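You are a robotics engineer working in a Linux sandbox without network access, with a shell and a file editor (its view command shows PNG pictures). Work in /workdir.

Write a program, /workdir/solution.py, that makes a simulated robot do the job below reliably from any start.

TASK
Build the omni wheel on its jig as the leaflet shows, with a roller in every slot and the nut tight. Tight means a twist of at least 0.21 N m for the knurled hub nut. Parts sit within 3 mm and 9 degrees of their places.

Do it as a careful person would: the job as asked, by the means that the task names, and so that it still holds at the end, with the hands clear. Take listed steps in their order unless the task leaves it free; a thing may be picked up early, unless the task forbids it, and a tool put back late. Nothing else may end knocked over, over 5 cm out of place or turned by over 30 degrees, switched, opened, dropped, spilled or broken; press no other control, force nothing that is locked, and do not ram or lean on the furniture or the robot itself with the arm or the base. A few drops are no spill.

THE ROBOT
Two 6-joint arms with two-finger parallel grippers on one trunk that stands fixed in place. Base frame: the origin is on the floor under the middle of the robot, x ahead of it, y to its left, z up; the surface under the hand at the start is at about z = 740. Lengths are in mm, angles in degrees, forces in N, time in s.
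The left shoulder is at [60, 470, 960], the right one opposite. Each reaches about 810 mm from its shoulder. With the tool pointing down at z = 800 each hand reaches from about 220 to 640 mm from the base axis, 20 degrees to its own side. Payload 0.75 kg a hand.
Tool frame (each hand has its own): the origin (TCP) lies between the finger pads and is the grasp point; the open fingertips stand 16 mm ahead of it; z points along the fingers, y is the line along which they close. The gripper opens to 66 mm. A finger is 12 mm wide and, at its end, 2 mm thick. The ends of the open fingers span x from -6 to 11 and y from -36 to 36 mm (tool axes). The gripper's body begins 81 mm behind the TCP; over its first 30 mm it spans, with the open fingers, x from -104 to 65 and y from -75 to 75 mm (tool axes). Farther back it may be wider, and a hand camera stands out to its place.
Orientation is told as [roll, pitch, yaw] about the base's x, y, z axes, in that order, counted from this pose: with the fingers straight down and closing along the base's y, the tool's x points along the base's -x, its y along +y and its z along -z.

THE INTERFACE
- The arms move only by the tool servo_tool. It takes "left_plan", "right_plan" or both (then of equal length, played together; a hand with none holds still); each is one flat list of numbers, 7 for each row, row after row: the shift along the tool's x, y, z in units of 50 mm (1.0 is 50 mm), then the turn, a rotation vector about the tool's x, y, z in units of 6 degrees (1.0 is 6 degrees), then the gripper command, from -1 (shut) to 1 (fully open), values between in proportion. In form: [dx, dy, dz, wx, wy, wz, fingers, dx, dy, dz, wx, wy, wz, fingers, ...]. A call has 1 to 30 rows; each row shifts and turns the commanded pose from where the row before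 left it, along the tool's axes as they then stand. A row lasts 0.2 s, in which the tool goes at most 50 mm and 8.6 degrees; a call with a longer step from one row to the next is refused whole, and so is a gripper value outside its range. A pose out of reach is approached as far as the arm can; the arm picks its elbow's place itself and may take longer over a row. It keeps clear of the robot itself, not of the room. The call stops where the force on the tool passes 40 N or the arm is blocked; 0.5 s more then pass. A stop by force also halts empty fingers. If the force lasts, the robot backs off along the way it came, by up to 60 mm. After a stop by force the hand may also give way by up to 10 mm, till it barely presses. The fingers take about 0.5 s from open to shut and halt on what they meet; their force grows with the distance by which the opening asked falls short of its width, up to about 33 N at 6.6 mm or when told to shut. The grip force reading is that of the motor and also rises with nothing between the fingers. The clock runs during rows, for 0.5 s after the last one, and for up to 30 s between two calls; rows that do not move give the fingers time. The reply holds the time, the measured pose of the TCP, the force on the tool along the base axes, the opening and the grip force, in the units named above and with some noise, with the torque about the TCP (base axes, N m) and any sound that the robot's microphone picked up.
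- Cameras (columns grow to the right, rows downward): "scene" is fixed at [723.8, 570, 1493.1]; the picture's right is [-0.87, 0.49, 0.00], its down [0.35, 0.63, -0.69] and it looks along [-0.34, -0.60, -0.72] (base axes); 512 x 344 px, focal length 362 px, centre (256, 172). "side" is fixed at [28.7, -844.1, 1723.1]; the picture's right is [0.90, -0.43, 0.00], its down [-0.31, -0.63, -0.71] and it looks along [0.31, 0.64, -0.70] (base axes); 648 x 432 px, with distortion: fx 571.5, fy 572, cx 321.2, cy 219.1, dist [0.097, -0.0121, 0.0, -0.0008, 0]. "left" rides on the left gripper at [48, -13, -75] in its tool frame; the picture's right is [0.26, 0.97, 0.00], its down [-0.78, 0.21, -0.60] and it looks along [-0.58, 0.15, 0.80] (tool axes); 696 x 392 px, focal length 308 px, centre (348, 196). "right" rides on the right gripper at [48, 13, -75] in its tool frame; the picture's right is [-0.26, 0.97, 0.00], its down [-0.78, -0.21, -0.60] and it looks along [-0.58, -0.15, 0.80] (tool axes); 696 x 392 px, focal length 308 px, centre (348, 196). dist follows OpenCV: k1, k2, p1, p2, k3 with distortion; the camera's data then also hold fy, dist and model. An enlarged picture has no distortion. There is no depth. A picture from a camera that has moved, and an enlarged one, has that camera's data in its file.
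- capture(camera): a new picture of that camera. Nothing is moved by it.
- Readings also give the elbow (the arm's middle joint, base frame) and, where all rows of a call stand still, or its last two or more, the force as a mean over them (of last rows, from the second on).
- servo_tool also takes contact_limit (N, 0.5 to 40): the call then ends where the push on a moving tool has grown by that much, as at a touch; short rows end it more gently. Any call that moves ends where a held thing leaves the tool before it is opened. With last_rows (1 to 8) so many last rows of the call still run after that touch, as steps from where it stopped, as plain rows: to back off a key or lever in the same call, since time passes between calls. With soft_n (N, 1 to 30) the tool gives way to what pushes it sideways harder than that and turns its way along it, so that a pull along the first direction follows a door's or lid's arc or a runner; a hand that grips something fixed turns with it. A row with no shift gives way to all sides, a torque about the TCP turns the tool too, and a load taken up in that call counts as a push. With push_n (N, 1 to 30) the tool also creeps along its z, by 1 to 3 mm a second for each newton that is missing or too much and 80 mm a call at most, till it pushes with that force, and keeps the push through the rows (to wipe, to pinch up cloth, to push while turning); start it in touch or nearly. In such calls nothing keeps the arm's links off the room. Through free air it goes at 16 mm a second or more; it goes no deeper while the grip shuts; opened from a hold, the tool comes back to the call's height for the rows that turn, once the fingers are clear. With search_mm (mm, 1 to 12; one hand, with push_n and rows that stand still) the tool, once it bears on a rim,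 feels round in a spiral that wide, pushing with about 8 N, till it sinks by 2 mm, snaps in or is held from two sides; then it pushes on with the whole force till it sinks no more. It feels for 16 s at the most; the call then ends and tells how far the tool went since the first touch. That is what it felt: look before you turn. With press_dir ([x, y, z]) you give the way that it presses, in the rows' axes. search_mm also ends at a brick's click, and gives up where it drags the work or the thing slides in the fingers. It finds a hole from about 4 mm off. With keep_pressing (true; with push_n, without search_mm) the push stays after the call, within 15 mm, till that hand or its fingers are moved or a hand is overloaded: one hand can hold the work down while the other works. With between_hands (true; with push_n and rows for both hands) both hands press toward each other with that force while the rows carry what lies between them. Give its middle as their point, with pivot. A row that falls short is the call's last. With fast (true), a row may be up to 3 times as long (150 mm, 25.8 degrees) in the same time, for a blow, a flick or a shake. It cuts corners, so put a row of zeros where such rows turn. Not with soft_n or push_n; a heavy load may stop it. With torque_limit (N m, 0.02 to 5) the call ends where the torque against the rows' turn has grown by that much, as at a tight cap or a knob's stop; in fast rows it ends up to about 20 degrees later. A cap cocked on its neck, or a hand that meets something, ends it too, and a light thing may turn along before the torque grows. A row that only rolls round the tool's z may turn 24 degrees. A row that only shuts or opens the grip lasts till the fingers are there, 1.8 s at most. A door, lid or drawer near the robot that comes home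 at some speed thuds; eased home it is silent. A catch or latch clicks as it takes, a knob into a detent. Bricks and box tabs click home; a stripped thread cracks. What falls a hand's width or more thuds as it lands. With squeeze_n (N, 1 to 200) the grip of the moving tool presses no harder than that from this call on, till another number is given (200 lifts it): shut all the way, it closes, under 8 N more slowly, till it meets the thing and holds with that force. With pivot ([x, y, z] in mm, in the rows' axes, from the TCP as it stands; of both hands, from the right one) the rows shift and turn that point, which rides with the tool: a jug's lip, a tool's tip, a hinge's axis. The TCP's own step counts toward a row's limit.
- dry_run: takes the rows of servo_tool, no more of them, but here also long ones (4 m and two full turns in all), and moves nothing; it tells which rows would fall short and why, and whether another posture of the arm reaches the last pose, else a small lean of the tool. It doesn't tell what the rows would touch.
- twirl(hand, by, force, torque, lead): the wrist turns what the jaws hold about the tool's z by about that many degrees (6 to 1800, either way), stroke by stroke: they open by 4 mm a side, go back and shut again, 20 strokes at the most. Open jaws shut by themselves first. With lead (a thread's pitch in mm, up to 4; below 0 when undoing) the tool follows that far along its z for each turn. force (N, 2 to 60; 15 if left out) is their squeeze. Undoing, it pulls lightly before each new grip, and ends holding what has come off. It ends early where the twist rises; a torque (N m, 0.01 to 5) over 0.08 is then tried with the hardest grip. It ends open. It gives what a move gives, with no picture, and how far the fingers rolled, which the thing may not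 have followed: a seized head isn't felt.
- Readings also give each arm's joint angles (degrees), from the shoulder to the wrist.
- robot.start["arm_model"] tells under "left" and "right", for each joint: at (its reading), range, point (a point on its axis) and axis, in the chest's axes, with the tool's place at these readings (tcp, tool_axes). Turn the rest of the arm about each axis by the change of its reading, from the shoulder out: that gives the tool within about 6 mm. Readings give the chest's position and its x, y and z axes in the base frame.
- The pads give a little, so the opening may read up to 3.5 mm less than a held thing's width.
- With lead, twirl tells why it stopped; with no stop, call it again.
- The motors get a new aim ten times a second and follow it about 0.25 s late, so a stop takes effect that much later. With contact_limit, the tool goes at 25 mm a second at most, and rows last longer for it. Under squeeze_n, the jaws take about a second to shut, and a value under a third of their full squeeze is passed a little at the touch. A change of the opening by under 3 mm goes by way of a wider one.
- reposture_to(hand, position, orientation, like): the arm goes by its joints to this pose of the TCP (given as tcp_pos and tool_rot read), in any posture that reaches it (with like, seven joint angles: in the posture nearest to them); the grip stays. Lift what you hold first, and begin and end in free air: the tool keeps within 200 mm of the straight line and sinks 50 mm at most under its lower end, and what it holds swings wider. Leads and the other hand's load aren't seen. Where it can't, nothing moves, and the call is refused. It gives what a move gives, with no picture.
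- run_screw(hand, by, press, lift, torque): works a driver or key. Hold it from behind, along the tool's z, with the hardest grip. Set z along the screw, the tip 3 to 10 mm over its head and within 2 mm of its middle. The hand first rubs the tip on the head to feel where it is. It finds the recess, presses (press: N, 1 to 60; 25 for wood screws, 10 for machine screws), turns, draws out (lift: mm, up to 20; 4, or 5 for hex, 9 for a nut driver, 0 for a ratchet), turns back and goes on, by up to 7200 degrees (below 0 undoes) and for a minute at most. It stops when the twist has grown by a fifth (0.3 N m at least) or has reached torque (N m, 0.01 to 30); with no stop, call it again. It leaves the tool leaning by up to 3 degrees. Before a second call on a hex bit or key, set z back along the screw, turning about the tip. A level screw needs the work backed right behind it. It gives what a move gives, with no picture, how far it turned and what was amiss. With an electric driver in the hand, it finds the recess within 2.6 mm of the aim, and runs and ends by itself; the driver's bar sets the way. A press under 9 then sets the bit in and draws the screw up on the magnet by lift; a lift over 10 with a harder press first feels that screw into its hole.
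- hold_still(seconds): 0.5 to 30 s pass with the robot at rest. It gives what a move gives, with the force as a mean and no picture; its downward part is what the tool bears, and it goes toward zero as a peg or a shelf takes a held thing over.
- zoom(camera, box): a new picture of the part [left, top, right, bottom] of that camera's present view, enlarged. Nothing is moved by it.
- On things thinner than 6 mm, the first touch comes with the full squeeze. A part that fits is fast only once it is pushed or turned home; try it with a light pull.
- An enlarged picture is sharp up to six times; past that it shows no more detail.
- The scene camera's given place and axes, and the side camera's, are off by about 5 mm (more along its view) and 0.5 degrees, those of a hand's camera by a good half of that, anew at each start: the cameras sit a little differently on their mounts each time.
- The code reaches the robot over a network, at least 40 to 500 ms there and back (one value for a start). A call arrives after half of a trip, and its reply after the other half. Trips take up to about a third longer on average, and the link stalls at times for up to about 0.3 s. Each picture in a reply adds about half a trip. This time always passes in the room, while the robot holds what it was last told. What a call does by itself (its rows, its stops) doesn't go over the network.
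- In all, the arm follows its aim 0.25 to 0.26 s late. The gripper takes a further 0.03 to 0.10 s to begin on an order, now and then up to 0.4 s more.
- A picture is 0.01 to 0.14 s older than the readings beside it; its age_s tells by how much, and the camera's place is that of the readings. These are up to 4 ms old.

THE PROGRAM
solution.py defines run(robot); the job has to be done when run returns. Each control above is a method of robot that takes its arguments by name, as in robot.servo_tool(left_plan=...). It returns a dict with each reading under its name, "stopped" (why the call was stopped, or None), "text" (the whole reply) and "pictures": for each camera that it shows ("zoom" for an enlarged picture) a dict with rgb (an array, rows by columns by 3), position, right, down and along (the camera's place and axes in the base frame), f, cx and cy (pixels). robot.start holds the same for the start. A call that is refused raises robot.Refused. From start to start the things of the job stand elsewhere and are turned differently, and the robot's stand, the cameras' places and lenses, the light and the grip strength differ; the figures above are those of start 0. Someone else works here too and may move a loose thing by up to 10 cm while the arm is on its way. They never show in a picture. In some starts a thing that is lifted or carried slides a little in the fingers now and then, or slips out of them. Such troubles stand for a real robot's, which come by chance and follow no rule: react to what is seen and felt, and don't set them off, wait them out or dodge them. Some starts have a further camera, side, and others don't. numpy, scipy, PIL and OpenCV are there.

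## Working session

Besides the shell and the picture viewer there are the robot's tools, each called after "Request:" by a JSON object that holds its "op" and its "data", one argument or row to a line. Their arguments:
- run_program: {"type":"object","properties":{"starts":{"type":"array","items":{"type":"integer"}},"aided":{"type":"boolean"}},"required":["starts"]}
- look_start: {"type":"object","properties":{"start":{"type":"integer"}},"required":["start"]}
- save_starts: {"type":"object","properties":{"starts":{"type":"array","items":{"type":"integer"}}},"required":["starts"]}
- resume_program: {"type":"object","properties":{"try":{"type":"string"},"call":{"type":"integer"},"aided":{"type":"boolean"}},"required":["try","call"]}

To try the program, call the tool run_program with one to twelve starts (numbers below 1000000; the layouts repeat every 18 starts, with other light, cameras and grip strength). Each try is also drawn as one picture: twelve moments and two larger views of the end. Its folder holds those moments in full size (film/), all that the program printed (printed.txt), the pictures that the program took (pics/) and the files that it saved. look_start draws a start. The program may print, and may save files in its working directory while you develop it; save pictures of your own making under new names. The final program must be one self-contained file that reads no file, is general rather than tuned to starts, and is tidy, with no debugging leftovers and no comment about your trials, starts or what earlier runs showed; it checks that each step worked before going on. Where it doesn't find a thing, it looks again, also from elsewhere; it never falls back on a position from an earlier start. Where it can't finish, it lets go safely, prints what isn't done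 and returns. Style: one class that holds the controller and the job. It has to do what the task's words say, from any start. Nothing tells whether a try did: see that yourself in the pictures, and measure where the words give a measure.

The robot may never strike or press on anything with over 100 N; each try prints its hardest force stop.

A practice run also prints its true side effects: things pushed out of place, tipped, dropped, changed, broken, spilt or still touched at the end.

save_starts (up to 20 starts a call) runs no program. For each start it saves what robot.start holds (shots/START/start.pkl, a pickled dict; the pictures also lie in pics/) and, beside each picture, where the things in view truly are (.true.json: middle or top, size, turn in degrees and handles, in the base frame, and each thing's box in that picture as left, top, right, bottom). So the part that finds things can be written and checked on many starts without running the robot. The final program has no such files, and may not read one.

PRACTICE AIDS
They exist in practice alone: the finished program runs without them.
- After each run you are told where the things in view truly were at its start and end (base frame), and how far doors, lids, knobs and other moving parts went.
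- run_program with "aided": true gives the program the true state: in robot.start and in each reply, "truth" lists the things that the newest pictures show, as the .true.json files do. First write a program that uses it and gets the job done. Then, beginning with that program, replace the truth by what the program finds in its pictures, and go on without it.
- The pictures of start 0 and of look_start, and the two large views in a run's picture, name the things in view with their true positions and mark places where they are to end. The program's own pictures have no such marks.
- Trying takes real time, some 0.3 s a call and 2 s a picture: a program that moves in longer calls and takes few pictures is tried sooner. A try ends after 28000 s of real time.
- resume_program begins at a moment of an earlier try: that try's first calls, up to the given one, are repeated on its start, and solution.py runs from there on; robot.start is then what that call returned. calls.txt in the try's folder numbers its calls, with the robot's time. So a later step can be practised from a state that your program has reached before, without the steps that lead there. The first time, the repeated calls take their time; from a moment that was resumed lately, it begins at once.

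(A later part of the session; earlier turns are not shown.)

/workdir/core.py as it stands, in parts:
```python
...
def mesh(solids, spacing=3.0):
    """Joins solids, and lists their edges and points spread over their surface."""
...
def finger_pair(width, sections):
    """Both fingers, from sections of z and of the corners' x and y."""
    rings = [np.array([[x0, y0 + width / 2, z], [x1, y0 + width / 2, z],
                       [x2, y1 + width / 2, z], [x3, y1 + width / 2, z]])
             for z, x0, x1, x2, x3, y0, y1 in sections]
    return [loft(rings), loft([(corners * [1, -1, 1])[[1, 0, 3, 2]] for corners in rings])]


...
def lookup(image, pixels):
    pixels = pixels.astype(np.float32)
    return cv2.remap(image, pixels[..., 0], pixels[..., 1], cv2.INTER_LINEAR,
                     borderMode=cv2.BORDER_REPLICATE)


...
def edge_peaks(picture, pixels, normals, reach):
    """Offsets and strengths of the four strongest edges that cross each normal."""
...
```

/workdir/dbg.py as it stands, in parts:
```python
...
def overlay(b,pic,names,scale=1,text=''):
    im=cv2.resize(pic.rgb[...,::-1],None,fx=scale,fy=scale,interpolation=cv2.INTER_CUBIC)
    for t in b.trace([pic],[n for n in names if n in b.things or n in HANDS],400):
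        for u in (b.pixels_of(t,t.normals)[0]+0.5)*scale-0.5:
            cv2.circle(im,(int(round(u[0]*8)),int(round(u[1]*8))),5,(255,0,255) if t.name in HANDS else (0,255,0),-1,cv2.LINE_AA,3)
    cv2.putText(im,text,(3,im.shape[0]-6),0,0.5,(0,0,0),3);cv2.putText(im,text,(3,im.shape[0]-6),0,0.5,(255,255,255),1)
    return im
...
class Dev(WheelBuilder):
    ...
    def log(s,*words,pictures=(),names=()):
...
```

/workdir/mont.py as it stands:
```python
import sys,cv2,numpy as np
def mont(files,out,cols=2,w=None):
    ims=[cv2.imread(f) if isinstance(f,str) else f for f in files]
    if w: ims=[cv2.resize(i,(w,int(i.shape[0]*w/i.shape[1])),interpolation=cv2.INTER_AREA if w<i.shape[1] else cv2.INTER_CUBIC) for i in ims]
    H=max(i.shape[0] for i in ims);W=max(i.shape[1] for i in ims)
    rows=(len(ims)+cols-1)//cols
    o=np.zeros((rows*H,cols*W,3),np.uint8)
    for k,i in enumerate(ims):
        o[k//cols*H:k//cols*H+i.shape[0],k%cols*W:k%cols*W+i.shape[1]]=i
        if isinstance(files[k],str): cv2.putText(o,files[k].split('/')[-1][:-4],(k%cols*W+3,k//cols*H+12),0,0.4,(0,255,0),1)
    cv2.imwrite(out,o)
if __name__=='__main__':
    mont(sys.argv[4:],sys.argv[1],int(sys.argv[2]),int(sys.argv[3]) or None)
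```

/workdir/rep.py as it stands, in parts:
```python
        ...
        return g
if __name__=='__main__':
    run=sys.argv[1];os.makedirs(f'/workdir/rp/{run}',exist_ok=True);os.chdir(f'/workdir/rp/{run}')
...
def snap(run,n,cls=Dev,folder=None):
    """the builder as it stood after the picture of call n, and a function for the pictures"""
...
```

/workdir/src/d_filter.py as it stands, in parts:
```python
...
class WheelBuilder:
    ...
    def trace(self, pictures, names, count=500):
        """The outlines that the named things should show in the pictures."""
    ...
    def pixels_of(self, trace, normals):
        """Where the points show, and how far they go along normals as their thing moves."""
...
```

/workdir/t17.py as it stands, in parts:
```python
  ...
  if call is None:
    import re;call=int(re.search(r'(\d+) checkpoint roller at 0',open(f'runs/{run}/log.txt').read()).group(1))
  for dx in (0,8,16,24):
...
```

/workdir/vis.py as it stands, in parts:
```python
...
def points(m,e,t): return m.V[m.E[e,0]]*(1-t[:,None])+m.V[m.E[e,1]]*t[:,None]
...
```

View /workdir/v/a.png

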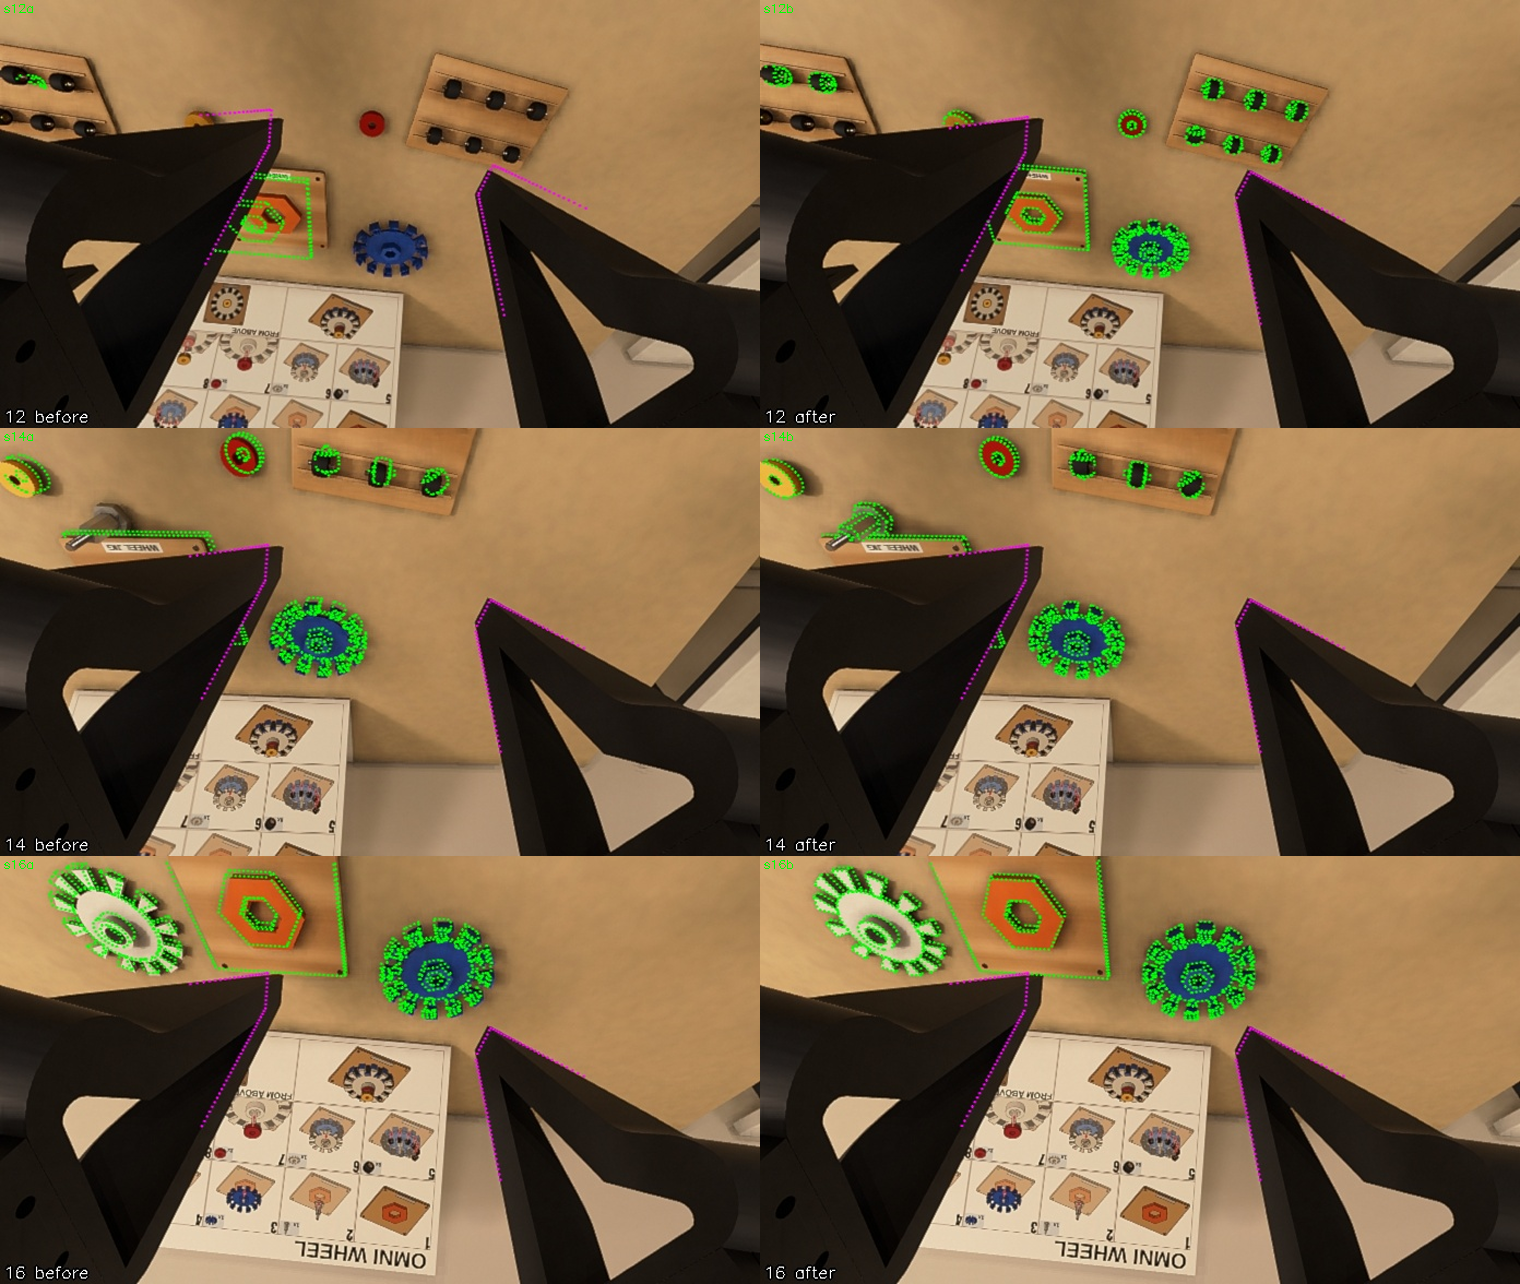

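```bash
cd /workdir && ls -d runs/*/ | while read d; do [ -f $d/log.pkl ] && [ -d $d/s ] && echo -n "$(basename $d) "; done; echo; df -h /workdir | tail -1; du -sh runs; cat > /tmp/f.py <<'E'
import sys;sys.path.insert(0,'/workdir')
from rep import *
import re
def resid(b,p):
    t=b.trace([p],[p.camera],400)
    if not t: return None
    t=t[0];px,sl=b.pixels_of(t,t.normals);mm=norm(sl[:,:3],axis=1)
    o,s=edge_peaks(p,px,t.normals,int(3.5*mm.mean()))
    o,s=o[:,0]/mm,s[:,0]
    # sign: outward from the finger
    bright=lookup(p.tones,(px+(o*mm+3)[:,None]*t.normals)[None])[0].mean(1)-lookup(p.tones,(px+(o*mm-3)[:,None]*t.normals)[None])[0].mean(1)
    o=o*np.sign(bright)
    out=[]
    for side in (-1,1):
        for grp in (t.points[:,2]>15.9,(t.points[:,2]<15.9)&(t.points[:,0]>3),(t.points[:,2]<15.9)&(t.points[:,0]<3)):
            m=(np.sign(t.points[:,1])==side)&grp&(s>12)
            out.append(np.median(o[m]) if m.sum()>2 else np.nan)
    return out
if __name__=='__main__':
  for run in sys.argv[1:]:
    L=open(f'runs/{run}/log.txt').read()
    ns=[int(x) for x in re.findall(r'^(\d+) locate',L,re.M)]
    res={h:[] for h in HANDS}
    for n in ns[::3]:
        b,pic=snap(run,n);p=pic(n);r=resid(b,p)
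        if r: res[p.camera].append(r)
    for h in HANDS:
        if res[h]: print(run,h,len(res[h]),np.nanmedian(res[h],0),b.state[b.frames[h+' camera'].at])
E
python3 /tmp/f.py $(cd runs; ls -d 022* 021*) 2>/dev/null
```

```text
016_start0 016_start1 016_start9 019_start0 020_start13 020_start3 020_start5 020_start6 020_start7 020_start8 021_start13 021_start29 021_start3 021_start34 021_start5 021_start6 021_start7 021_start8 022_start15 022_start16 022_start34 022_start39 022_start41 022_start42 022_start43 022_start44 022_start47 022_start48 022_start5 022_start50 
/dev/vda        252G  5.4G   76G   7% /
3.5G	runs
021_start13 right 1 [ 0.16  0.22 -0.08 -0.06  0.93 -0.25] [-0.8  -1.15 -5.82  0.26 -0.51  0.21]
021_start13 left 2 [ 0.15  1.4   0.03  0.2  -0.23 -0.07] [-1.84 -0.56 -0.85 -0.01  0.22 -0.29]
021_start29 right 1 [ 0.68 -0.03  0.1   0.03  1.32 -0.25] [ 0.16  1.22  3.6  -0.03 -0.22  0.54]
021_start29 left 2 [ 0.01  0.95 -0.09  0.28 -0.34 -0.14] [-1.42  1.03 -2.75  0.32  0.21 -0.42]
021_start3 right 2 [-0.1  -0.1   0.08  0.04  1.26 -0.12] [ 0.19 -1.05  1.49  0.31 -0.34  0.2 ]
021_start34 right 2 [ 0.27 -0.01  0.05 -0.04  1.15 -0.12] [-2.77 -0.99 -0.92 -0.22 -0.51  0.24]
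021_start34 left 1 [ 0.04  0.96 -0.02  0.48  0.05  0.08] [ 1.42 -1.57  2.41  0.13  0.19 -0.1 ]
021_start5 right 1 [ 0.28 -0.28  0.13  0.24  1.51 -0.08] [ 4.18 -1.4   1.66 -0.1  -0.27  0.14]
021_start5 left 1 [ 0.24  0.7   0.02  0.31 -0.44  0.06] [ 0.52  1.57 -1.06  0.05  0.27 -0.26]
021_start6 right 1 [ 0.16 -0.23 -0.15  0.01  1.39 -0.32] [ 1.96  0.94  2.97 -0.07 -0.06  0.14]
021_start6 left 1 [ 0.19  0.71 -0.01  0.1  -0.37 -0.04] [ 0.88  1.9  -3.57  0.19  0.2  -0.18]
021_start7 right 3 [ 0.49 -0.2   0.01  0.08  0.6  -0.11] [-0.29  0.88  5.7  -0.06 -0.07  0.2 ]
021_start8 right 1 [ 0.18 -0.13 -0.01 -0.13  1.68 -0.36] [-0.37  1.09 -3.79 -0.03 -0.23  0.21]
021_start8 left 1 [ 0.23  0.69 -2.85  0.62 -0.16  0.16] [-0.06  1.5   2.11  0.02  0.34 -0.11]
022_start15 right 2 [ 0.22  0.06 -0.02  0.01  1.2  -0.9 ] [-0.36 -1.51 -3.4   0.18 -0.5  -0.01]
022_start15 left 2 [ 0.02  0.99 -0.22  0.57 -0.12  0.02] [-1.79  0.8   2.75 -0.02  0.38 -0.13]
022_start16 right 3 [ 0.41 -0.02 -0.04  0.    0.62 -0.26] [-0.85  1.8   3.98 -0.15 -0.3   0.16]
022_start16 left 1 [-0.06  0.66 -0.31 -0.05 -0.6  -0.21] [-0.33  1.29  4.32  0.23  0.18 -0.08]
022_start34 right 3 [ 0.21 -0.1   0.08  0.01  0.88 -0.11] [-2.9  -0.81 -0.93 -0.13 -0.45  0.13]
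022_start34 left 1 [-0.18  0.99 -0.27  0.26  0.   -0.07] [ 1.4  -1.35  2.35  0.27  0.21 -0.09]
022_start39 right 8 [ 0.51 -0.    0.03  0.02  1.19 -0.18] [-1.75  0.91  0.23  0.03 -0.38  0.26]
022_start39 left 4 [-0.03  1.47 -0.15  0.4  -0.13 -0.05] [-2.92 -1.    5.86  0.28 -0.08 -0.12]
022_start41 right 6 [ 0.48 -0.06  0.04  0.05  1.37 -0.18] [-0.44 -0.39  1.93 -0.38 -0.57  0.05]
022_start41 left 7 [ 0.03  1.12 -0.14  0.36 -0.18  0.03] [ 0.24  2.27 -1.82 -0.23  0.27 -0.2 ]
022_start42 right 5 [ 0.7   0.    0.14 -0.01  1.51 -0.1 ] [ 0.69 -0.79  2.18  0.28 -0.19  0.05]
022_start42 left 9 [-0.02  1.11 -0.29  0.53  0.17  0.03] [ 4.27  3.1   1.29 -0.1   0.48 -0.2 ]
022_start43 right 5 [ 0.48 -0.11  0.01 -0.01  1.41 -0.13] [ 1.31  0.52  1.62  0.16 -0.    0.23]
022_start43 left 8 [-0.03  1.43 -0.15  0.47 -0.18  0.12] [-0.74  0.   -0.56 -0.04 -0.07 -0.34]
022_start44 right 7 [ 0.19 -0.36  0.03  0.13  1.19 -0.08] [ 1.19  2.13 -2.82  0.03 -0.27  0.14]
022_start44 left 7 [-0.05  1.89 -0.22  0.12 -0.04 -0.12] [-1.89 -2.11  0.96  0.17  0.23 -0.28]
022_start47 right 3 [ 0.22 -0.36 -0.03  0.17  1.47 -0.11] [ 4.    1.61 -1.25 -0.11 -0.34  0.2 ]
022_start47 left 9 [ 2.74  0.96  2.4  -0.02  0.84 -0.82] [ 1.74 -1.32 -0.17  0.49 -0.46 -0.06]
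022_start48 right 8 [ 0.11  0.   -0.09 -0.04  1.19 -0.19] [-2.53 -0.94  4.12  0.14 -0.24  0.17]
022_start48 left 7 [ 0.14  1.17 -0.02  0.42 -0.01  0.1 ] [ 3.88  1.44 -3.65  0.15  0.25 -0.33]
022_start5 right 2 [ 0.19 -0.35  0.06  0.94  0.74 -0.19] [ 4.18 -1.31  1.74 -0.04 -0.28  0.13]
022_start5 left 2 [ 0.06  0.73 -0.14  0.11 -0.29  0.28] [ 0.6   1.51 -1.09 -0.02  0.22 -0.27]
022_start50 right 1 [ 0.12 -0.05 -0.13 -0.21  0.47 -1.73] [ 3.34 -3.07  6.5   0.01 -0.35  0.06]
```

```bash
cd /workdir && cat > /tmp/g.py <<'E'
import sys;sys.path.insert(0,'/workdir')
from rep import *
import re,core
ims=[]
core.pad_model=lambda w:mesh(finger_pair(w, FINGER[2:]), spacing=20)
for run,n in (('022_start44',4),('022_start44',12),('022_start41',4),('022_start41',12)):
    b,pic=snap(run,n+2);p=pic(n+2)
    im=overlay(b,p,[p.camera],3)
    ims.append(im[200:1000,300:1900])
cv2.imwrite('/workdir/v/a.png',cv2.resize(np.vstack([np.hstack(ims[:2]),np.hstack(ims[2:])]),None,fx=.6,fy=.6,interpolation=cv2.INTER_AREA))
E
python3 /tmp/g.py
```

```text
(no output)
```

View /workdir/v/a.png

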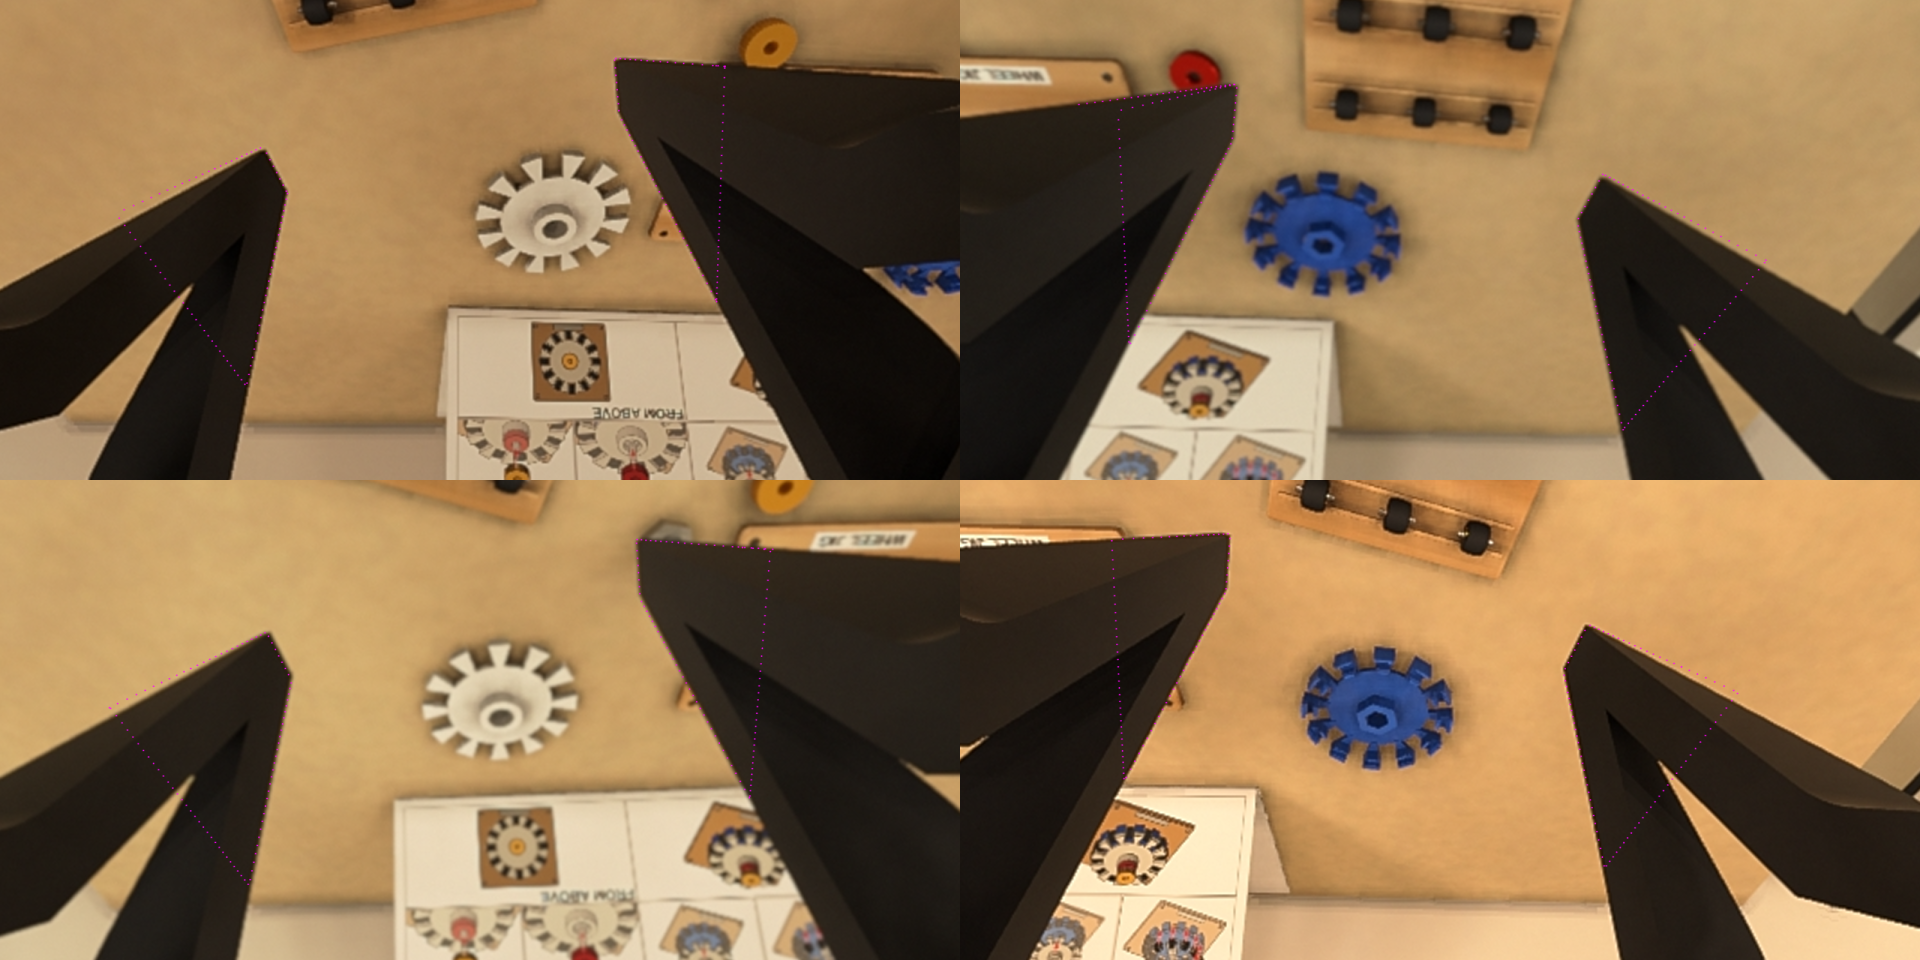

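```bash
cd /workdir && sed -n 22,100p runs/022_start48/log.txt; echo ....; sed -n 185,200p runs/022_start48/log.txt; echo ....; sed -n 328,395p runs/022_start48/log.txt; echo; sed -n 44,70p runs/022_start42/log.txt
```

```text
18 refine {jig:0.76}
18 checkpoint hub
18 plan right hub 6.27 4.00 0.00 30.00 [24.93 49.15 75.61 47.37 55.61 -100.56]
20 locate hub 0.80 0.76 0.61 [498.69 -125.25 0.00]
22 locate hub 0.76 1.00 0.46 [498.61 -125.15 0.01]
22 settle 0 0.49
23 settle 0 0.67
23 grasp [-0.28 0.10 -1.28 0.13 0.68 -0.16]
24 shut 15.40 13.70
28 refine {jig:0.70 hub:0.73}
28 in hand 0.73 [-0.74 0.08 -2.41 0.32 1.30 0.25] 0.32
31 settle 2 0.26
32 gate 8.30 6.83 [-3.22 -0.27 -3.30 -0.14 0.09 0.23] [-6.60 -6.20 6.30]
35 refine {jig:0.71 hub:0.70}
35 in hand 0.70 [-0.55 0.04 -2.60 0.37 1.28 0.23] 0.30
37 settle 1 0.54
38 gate 8.30 8.90 [-5.07 0.14 -4.47 -0.13 -0.31 0.01] [-1.20 -2.40 5.90]
41 refine {jig:0.74 hub:0.71}
41 in hand 0.71 [-0.65 0.05 -2.63 0.37 1.36 0.24] 0.29
45 settle 3 0.38
46 gate 8.30 7.63 [-3.81 -0.35 -3.85 -0.27 0.00 0.06] [-10.20 -11.00 5.60]
49 refine {jig:0.75 hub:0.68}
49 in hand 0.68 [-0.46 0.01 -2.74 0.36 1.32 0.14] 0.30
57 settle 7 0.41
58 gate 8.30 9.19 [-4.79 0.43 -4.96 -0.61 -0.66 -0.14] [-7.10 -7.70 5.80]
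61 refine {jig:0.76 hub:0.68}
61 in hand 0.68 [-0.63 -0.07 -2.82 0.19 1.76 0.12] 0.30
62 settle 0 0.57
63 gate 8.30 7.73 [-3.44 0.43 -4.11 -0.78 -0.72 -0.09] [-2.00 -3.00 4.80]
66 refine {jig:0.76 hub:0.69}
66 in hand 0.69 [0.02 -0.02 -2.91 0.35 0.91 0.08] 0.29
66 SETBACK the hub does not go in
71 refine {jig:0.54 hub:0.78}
71 in hand 0.78 [-1.10 -0.04 5.06 -0.31 -0.53 0.18] 1.55
74 refine {jig:0.66 hub:0.76}
74 in hand 0.76 [-0.05 0.03 0.11 -0.01 -0.04 0.05] 1.54
76 settle 1 1.48
77 gate 5 -0.46 [0.26 -0.20 0.26 -0.81 0.77 0.11] [-1.00 -0.70 0.90]
77 down -0.46 [0.26 -0.20 0.26 -0.81 0.77 0.11]
80 checkpoint hub
80 plan right hub 6.28 4.00 0.00 30.00 [49.51 47.73 78.12 -42.63 52.61 100.36]
82 locate hub 0.82 0.71 0.42 [497.80 -124.32 0.01]
84 locate hub 0.69 1.00 0.37 [498.12 -124.37 0.00]
84 settle 0 0.76
85 settle 0 0.69
85 grasp [-0.85 0.28 -1.13 -0.85 0.43 -0.27]
86 shut 15.40 14.70
90 refine {jig:0.70 hub:0.71}
90 in hand 0.71 [0.65 0.12 0.78 0.57 0.78 0.47] 0.31
98 settle 7 0.82
99 gate 8.30 0.17 [1.82 -0.65 1.30 -0.45 0.13 -0.34] [-3.10 -5.00 2.70]
99 down 0.17 [0.49 -0.63 -0.58 -0.45 0.13 -0.34]
103 sits hub 0.73 [-0.21 -0.03 -0.26] 0.36
103 checkpoint slotted plate
104 plan left slotted plate 6.14 4.00 0.00 43.20 [-12.17 61.74 54.62 -48.25 54.24 84.84]
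106 locate slotted plate 0.06 0.71 0.13 [649.86 204.17 0.00]
106 SETBACK the slotted plate is no longer where it was
109 checkpoint slotted plate
111 recognise slotted plate [688.00 280.00] 0.58 0.83 0.88
111 plan left slotted plate 6.15 4.00 0.00 43.20 [-14.99 57.26 62.12 -7.35 27.03 5.58]
113 locate slotted plate 0.70 0.67 0.92 [700.26 276.94 0.00]
115 locate slotted plate 0.74 0.73 0.95 [700.25 276.80 0.00]
116 settle 1 0.55
118 settle 1 0.61
118 grasp [0.23 0.15 1.03 0.48 0.79 -0.01]
119 shut 28.70 15.20
123 refine {jig:0.74 hub:0.76 slotted plate:0.75}
123 in hand 0.75 [-1.01 -0.04 7.54 -0.05 -6.07 -0.24] 0.60
126 refine {jig:0.75 hub:0.83 slotted plate:0.78}
126 in hand 0.78 [0.10 -0.02 -0.02 -0.01 0.04 -0.00] 0.52
129 settle 2 0.74
130 gate 56.50 49.13 [0.94 -0.26 0.80 -0.15 0.80 -0.05] [-3.40 3.60 0.70]
132 settle 1 0.65
133 gate 35 30.01 [-1.42 -0.59 -0.17 -0.12 0.35 0.03] [1.00 1.20 2.70]
134 down 0.55 [-0.20 -0.70 -0.76 -0.06 0.81 0.29]
138 sits slotted plate 0.83 [0.06 0.57 -0.09] 0.08
138 checkpoint roller at 0 degrees
139 plan right roller 6 4.22 3.37 6.00 34.00 [39.32 37.62 102.56 -24.64 70.03 -29.76]
141 locate roller 6 0.76 1.00 0.87 [376.48 -322.15 14.20]
....
277 plan left roller 7 5.54 4.00 0.00 34.00 [-25.22 52.46 66.71 -11.88 84.96 -22.23]
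279 locate roller 7 0.73 1.00 0.80 [455.02 235.69 14.06]
279 plan left roller 7 5.56 4.00 0.00 34.00 [-35.93 43.20 83.31 12.32 64.77 47.82]
281 locate roller 7 0.70 1.00 0.86 [455.99 234.20 14.02]
283 locate roller 7 0.61 1.00 0.89 [455.77 234.08 14.04]
285 settle 2 0.76
288 settle 2 0.60
288 grasp [-0.61 0.09 0.53 0.09 -0.81 0.17]
289 shut 20.60 14.80
289 SETBACK the fingers did not take the roller cleanly
293 checkpoint roller at 90 degrees
293 plan left roller 7 5.47 4.00 0.00 34.00 [-16.91 36.81 102.03 -49.90 45.68 110.40]
295 locate roller 7 0.67 1.00 0.75 [455.24 233.15 14.24]
297 locate roller 7 0.66 1.00 0.73 [455.14 233.20 14.42]
298 settle 1 0.41
302 settle 3 0.63
....
497 gate 20.30 14.73 [0.23 0.91 -0.72 0.38 0.42 0.00] [-1.20 1.90 1.40]
498 down 0.66 [0.75 0.26 -1.38 0.41 0.34 0.14]
502 sits collar 0.81 [-0.35 0.78 0.37] 0.16
502 checkpoint nut
503 plan right nut 6.20 4.00 0.00 44.00 [40.44 42.55 97.45 -75.20 28.34 110.61]
505 locate nut 0.63 0.96 0.91 [528.89 -178.76 -0.00]
507 locate nut 0.75 1.00 0.94 [529.40 -178.59 0.00]
509 settle 2 0.56
511 settle 1 0.60
511 grasp [-0.91 -0.02 -0.03 -0.23 0.29 0.27]
512 shut 29.10 14.10
516 refine {jig:0.83 slotted plate:0.00 spoked plate:0.81 hub:0.67 nut:0.82}
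516 in hand 0.82 [-0.90 -0.01 -0.63 -0.02 0.51 0.18] 0.34
524 settle 7 0.86
525 gate 5 5.04 [-4.58 1.93 -2.64 -0.61 -0.26 -0.13] [-5.30 -5.70 2.00]
528 refine {jig:0.75 slotted plate:0.00 spoked plate:0.82 hub:0.59 nut:0.81}
528 in hand 0.81 [-0.81 0.04 -0.71 0.02 0.62 0.21] 0.32
535 settle 6 0.50
536 gate 5 5.14 [-5.01 0.67 -2.25 -0.89 -1.08 -0.24] [4.20 4.00 5.20]
539 refine {jig:0.79 slotted plate:0.00 spoked plate:0.82 hub:0.70 nut:0.81}
539 in hand 0.81 [-0.48 0.01 -0.78 0.10 -0.85 0.37] 0.31
542 settle 2 0.58
543 gate 5 4.57 [-3.90 1.29 -2.49 -0.69 -0.62 -0.13] [-7.60 -7.80 3.70]
546 refine {jig:0.86 slotted plate:0.00 spoked plate:0.81 hub:0.58 nut:0.77}
546 in hand 0.77 [-0.49 0.10 -0.90 0.14 -0.78 0.58] 0.32
549 settle 2 0.52
550 gate 5 5.39 [-4.76 -0.31 -2.81 -0.21 -0.70 -0.08] [2.80 1.10 4.10]
553 refine {jig:0.67 slotted plate:0.00 spoked plate:0.82 hub:0.79 nut:0.85}
553 in hand 0.85 [-0.52 0.06 -0.78 0.16 -0.87 0.68] 0.32
557 settle 3 0.53
558 gate 5 5.11 [-4.52 -0.41 -2.81 -0.30 0.16 -0.14] [-2.20 -3.50 4.80]
561 refine {jig:0.63 slotted plate:0.00 spoked plate:0.78 hub:0.68 nut:0.81}
561 in hand 0.81 [-0.50 0.01 -0.78 0.12 -0.92 0.66] 0.33
561 SETBACK the nut does not go in
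566 refine {jig:0.00 slotted plate:0.00 spoked plate:0.84 hub:0.65 nut:0.97}
566 in hand 0.97 [-0.36 0.06 0.24 0.04 -0.13 0.06] 1.02
567 settle 0 1.30
568 gate 5 1.33 [-0.97 1.74 -1.01 -0.19 0.55 -0.13] [-4.50 -3.50 2.70]
568 down 1.33 [-0.97 1.74 -1.01 -0.19 0.55 -0.13]
571 checkpoint nut
571 plan right nut 6.20 4.00 0.00 44.00 [40.38 42.61 97.22 -74.75 28.30 110.06]
573 locate nut 0.61 0.86 0.90 [529.89 -176.22 0.00]
575 locate nut 0.75 1.00 0.92 [530.32 -176.26 0.00]
577 settle 2 0.56
579 settle 1 0.54
579 grasp [-0.56 -0.25 0.09 0.03 -0.02 0.20]
580 shut 29.20 13.40
584 refine {jig:0.79 slotted plate:0.00 spoked plate:0.83 hub:0.58 nut:0.89}
584 in hand 0.89 [0.12 -0.11 -0.37 -0.37 -0.02 0.45] 0.40
588 settle 3 0.52
589 gate 5 -0.03 [0.96 -0.17 -0.81 -0.43 -0.15 -0.36] [-3.40 -4.00 4.20]
589 down -0.03 [0.96 -0.17 -0.81 -0.43 -0.15 -0.36]
591 started 0.19
596 refine {jig:0.84 slotted plate:0.63 spoked plate:0.77 hub:0.00 nut:0.78}
596 nut 61.50 61.80 [-0.06 0.20 0.27 0.02 -0.02 0.71] [-0.07 0.05 0.30 0.38 -0.01 0.00]
598 settle 2 0.61
603 settle 3 1.05
604 grip [-0.22 -0.73 -0.77] 28.30 30.90 0.06
605 turn 74.00 lim 0.30 got 73.58 e [0.48 -0.72 0.89] M 0.08 w 28.30 30.90  
608 refine {jig:0.82 slotted plate:0.60 spoked plate:0.79 hub:0.37 nut:0.90}
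608 nut 61.54 61.63 [-0.08 0.19 0.27 0.03 -0.09 0.77] [-0.07 0.01 0.09 0.06 -0.02 0.00]
610 settle 1 0.87
611 grip [-0.16 0.99 1.49] 27.80 30.80 -0.06
612 turn 74.00 lim 0.30 got 73.03 e [0.13 -0.65 1.80] M 0.14 w 27.70 31.10  
615 refine {jig:0.84 slotted plate:0.63 spoked plate:0.78 hub:0.37 nut:0.91}
615 nut 61.37 61.39 [-0.09 0.19 0.27 0.07 -0.10 0.86] [-0.03 -0.00 0.01 0.10 0.03 0.00]
617 settle 1 0.59
618 grip [-0.09 0.39 -0.86] 28.10 31.30 0.08

60 gate 8.30 2.56 [0.27 0.05 -0.48 0.06 0.08 -0.03] [-9.00 -9.00 2.90]
61 down 0.29 [0.38 0.00 -0.57 0.10 0.08 -0.12]
65 sits hub 0.69 [0.06 -0.09 -0.15] 0.19
65 checkpoint slotted plate
66 plan left slotted plate 6.29 4.00 0.00 43.20 [-14.15 57.51 61.86 -42.10 49.41 84.50]
68 locate slotted plate 0.30 0.65 0.91 [626.00 217.72 -0.00]
70 locate slotted plate 0.25 0.74 0.91 [625.92 217.49 0.01]
71 settle 1 0.49
72 settle 0 0.32
72 grasp [-0.22 -0.12 -0.66 -0.35 0.24 0.09]
73 shut 32.90 12.90
73 SETBACK the fingers did not take the slotted plate cleanly
77 checkpoint slotted plate
77 plan left slotted plate 6.29 4.00 0.00 43.20 [-14.86 56.52 63.83 -42.23 45.49 80.72]
79 locate slotted plate 0.82 0.63 0.91 [626.42 216.23 0.01]
79 plan left slotted plate 6.29 4.00 0.00 43.20 [-34.11 56.97 62.80 42.81 46.40 -84.29]
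81 locate slotted plate 0.80 0.59 0.97 [625.83 217.49 0.01]
83 locate slotted plate 0.79 0.70 0.96 [625.64 217.35 0.01]
85 settle 2 0.53
87 settle 1 0.70
87 grasp [0.02 -0.39 -0.70 0.26 0.38 -0.65]
88 shut 28.80 12.60
92 refine {jig:0.72 hub:0.79 slotted plate:0.75}
92 in hand 0.75 [-0.68 -0.04 -0.06 -0.51 0.38 0.18] 0.72
93 settle 0 0.74
94 gate 56.50 50.99 [-0.36 1.06 -0.38 0.03 0.12 0.05] [1.90 -2.20 2.30]
95 settle 0 0.46
```

```bash
cd /workdir/runs/022_start48; python3 ../../mont.py /workdir/v/a.png 2 900 o/0028_ref* o/0049_ref* o/0539_ref*
```

```text
(no output)
```

View /workdir/v/a.png

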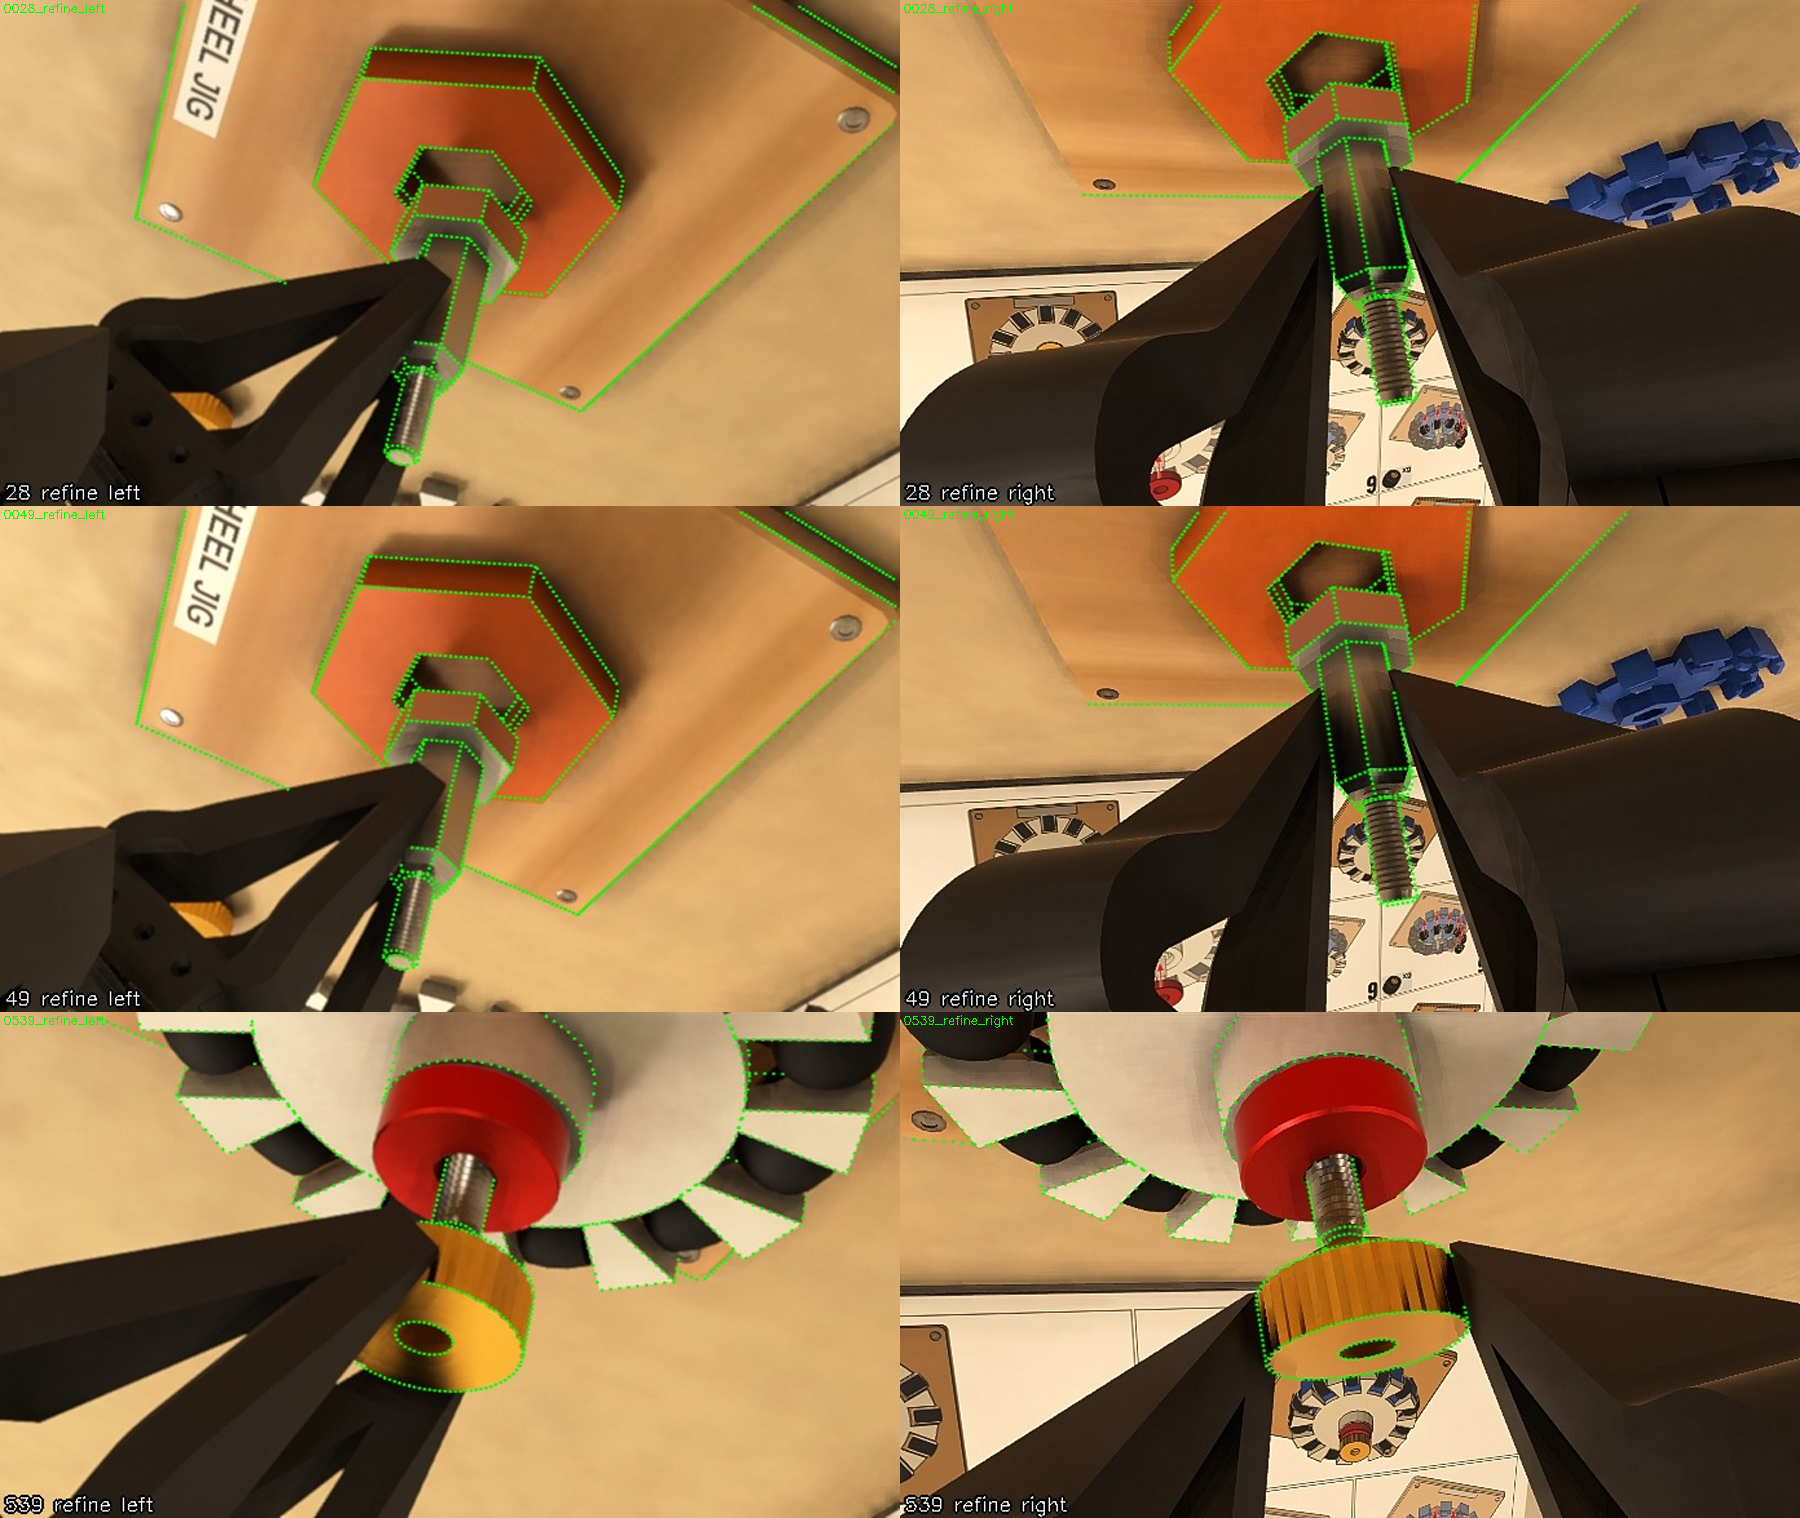

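```bash
cd /workdir && cat > /tmp/s.py <<'E'
import re,glob,sys,collections
import numpy as np
np.set_printoptions(precision=1,suppress=True,linewidth=190)
st=collections.defaultdict(list)
for f in sorted(sum([glob.glob(f'/workdir/runs/{p}*/log.txt') for p in sys.argv[1:]],[])):
    kind=None;cur=[]
    for l in open(f):
        w=l.split()
        if len(w)<3: continue
        if w[1]=='checkpoint': kind=w[2];
        if w[1]=='SETBACK' : kind='back' if 'go in' in l else kind
        if w[1]=='gate':
            g,h=float(w[2]),float(w[3]);ok=h<max(g-2.5,2)
            key=(kind,g)
            if not cur or cur[0]!=key: cur=[key,0]
            cur[1]+=1
            if ok or cur[1]==5: st[key].append(cur[1] if ok else 9);cur=[]
for k,v in st.items(): print(k,len(v),sorted(collections.Counter(v).items()))
E
python3 /tmp/s.py 020 021 022; grep -h "sits roller" runs/022*/log.txt | awk '{print $5}' | sort | uniq -c | tr '\n' ' '; echo; grep -h -B1 "shut" runs/022*/log.txt | grep shut | awk '$3>17 && $3<23 {print $3}' | sort | uniq -c | tr '\n' ' '
```

```text
('hub', 8.3) 20 [(1, 7), (2, 9), (3, 1), (4, 2), (9, 1)]
('collar', 20.3) 16 [(1, 15), (2, 1)]
('nut', 5.0) 17 [(1, 13), (2, 3), (9, 1)]
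('slotted', 56.5) 11 [(1, 11)]
('slotted', 35.0) 11 [(1, 11)]
('spoked', 40.2) 10 [(1, 10)]
('spoked', 6.0) 10 [(1, 9), (2, 1)]
('roller', 11.0) 76 [(1, 64), (2, 11), (3, 1)]
('back', 5.0) 8 [(1, 2), (9, 6)]
('hub', 5.0) 1 [(9, 1)]
      1 0.50       1 0.53       1 0.57       1 0.58       4 0.59       2 0.60       5 0.61       6 0.62      13 0.63      12 0.64      10 0.65      15 0.66      14 0.67      13 0.68      12 0.69       9 0.70      10 0.71       7 0.72       5 0.73       3 0.74       1 0.76       1 0.77       2 0.78 
      1 18.10       1 18.20       2 18.30       5 18.40      12 18.50      16 18.60      20 18.70      11 18.80       7 18.90       1 19.00       2 20.60       1 20.70       2 20.80       1 20.90       1 21.00       1 21.20 
```

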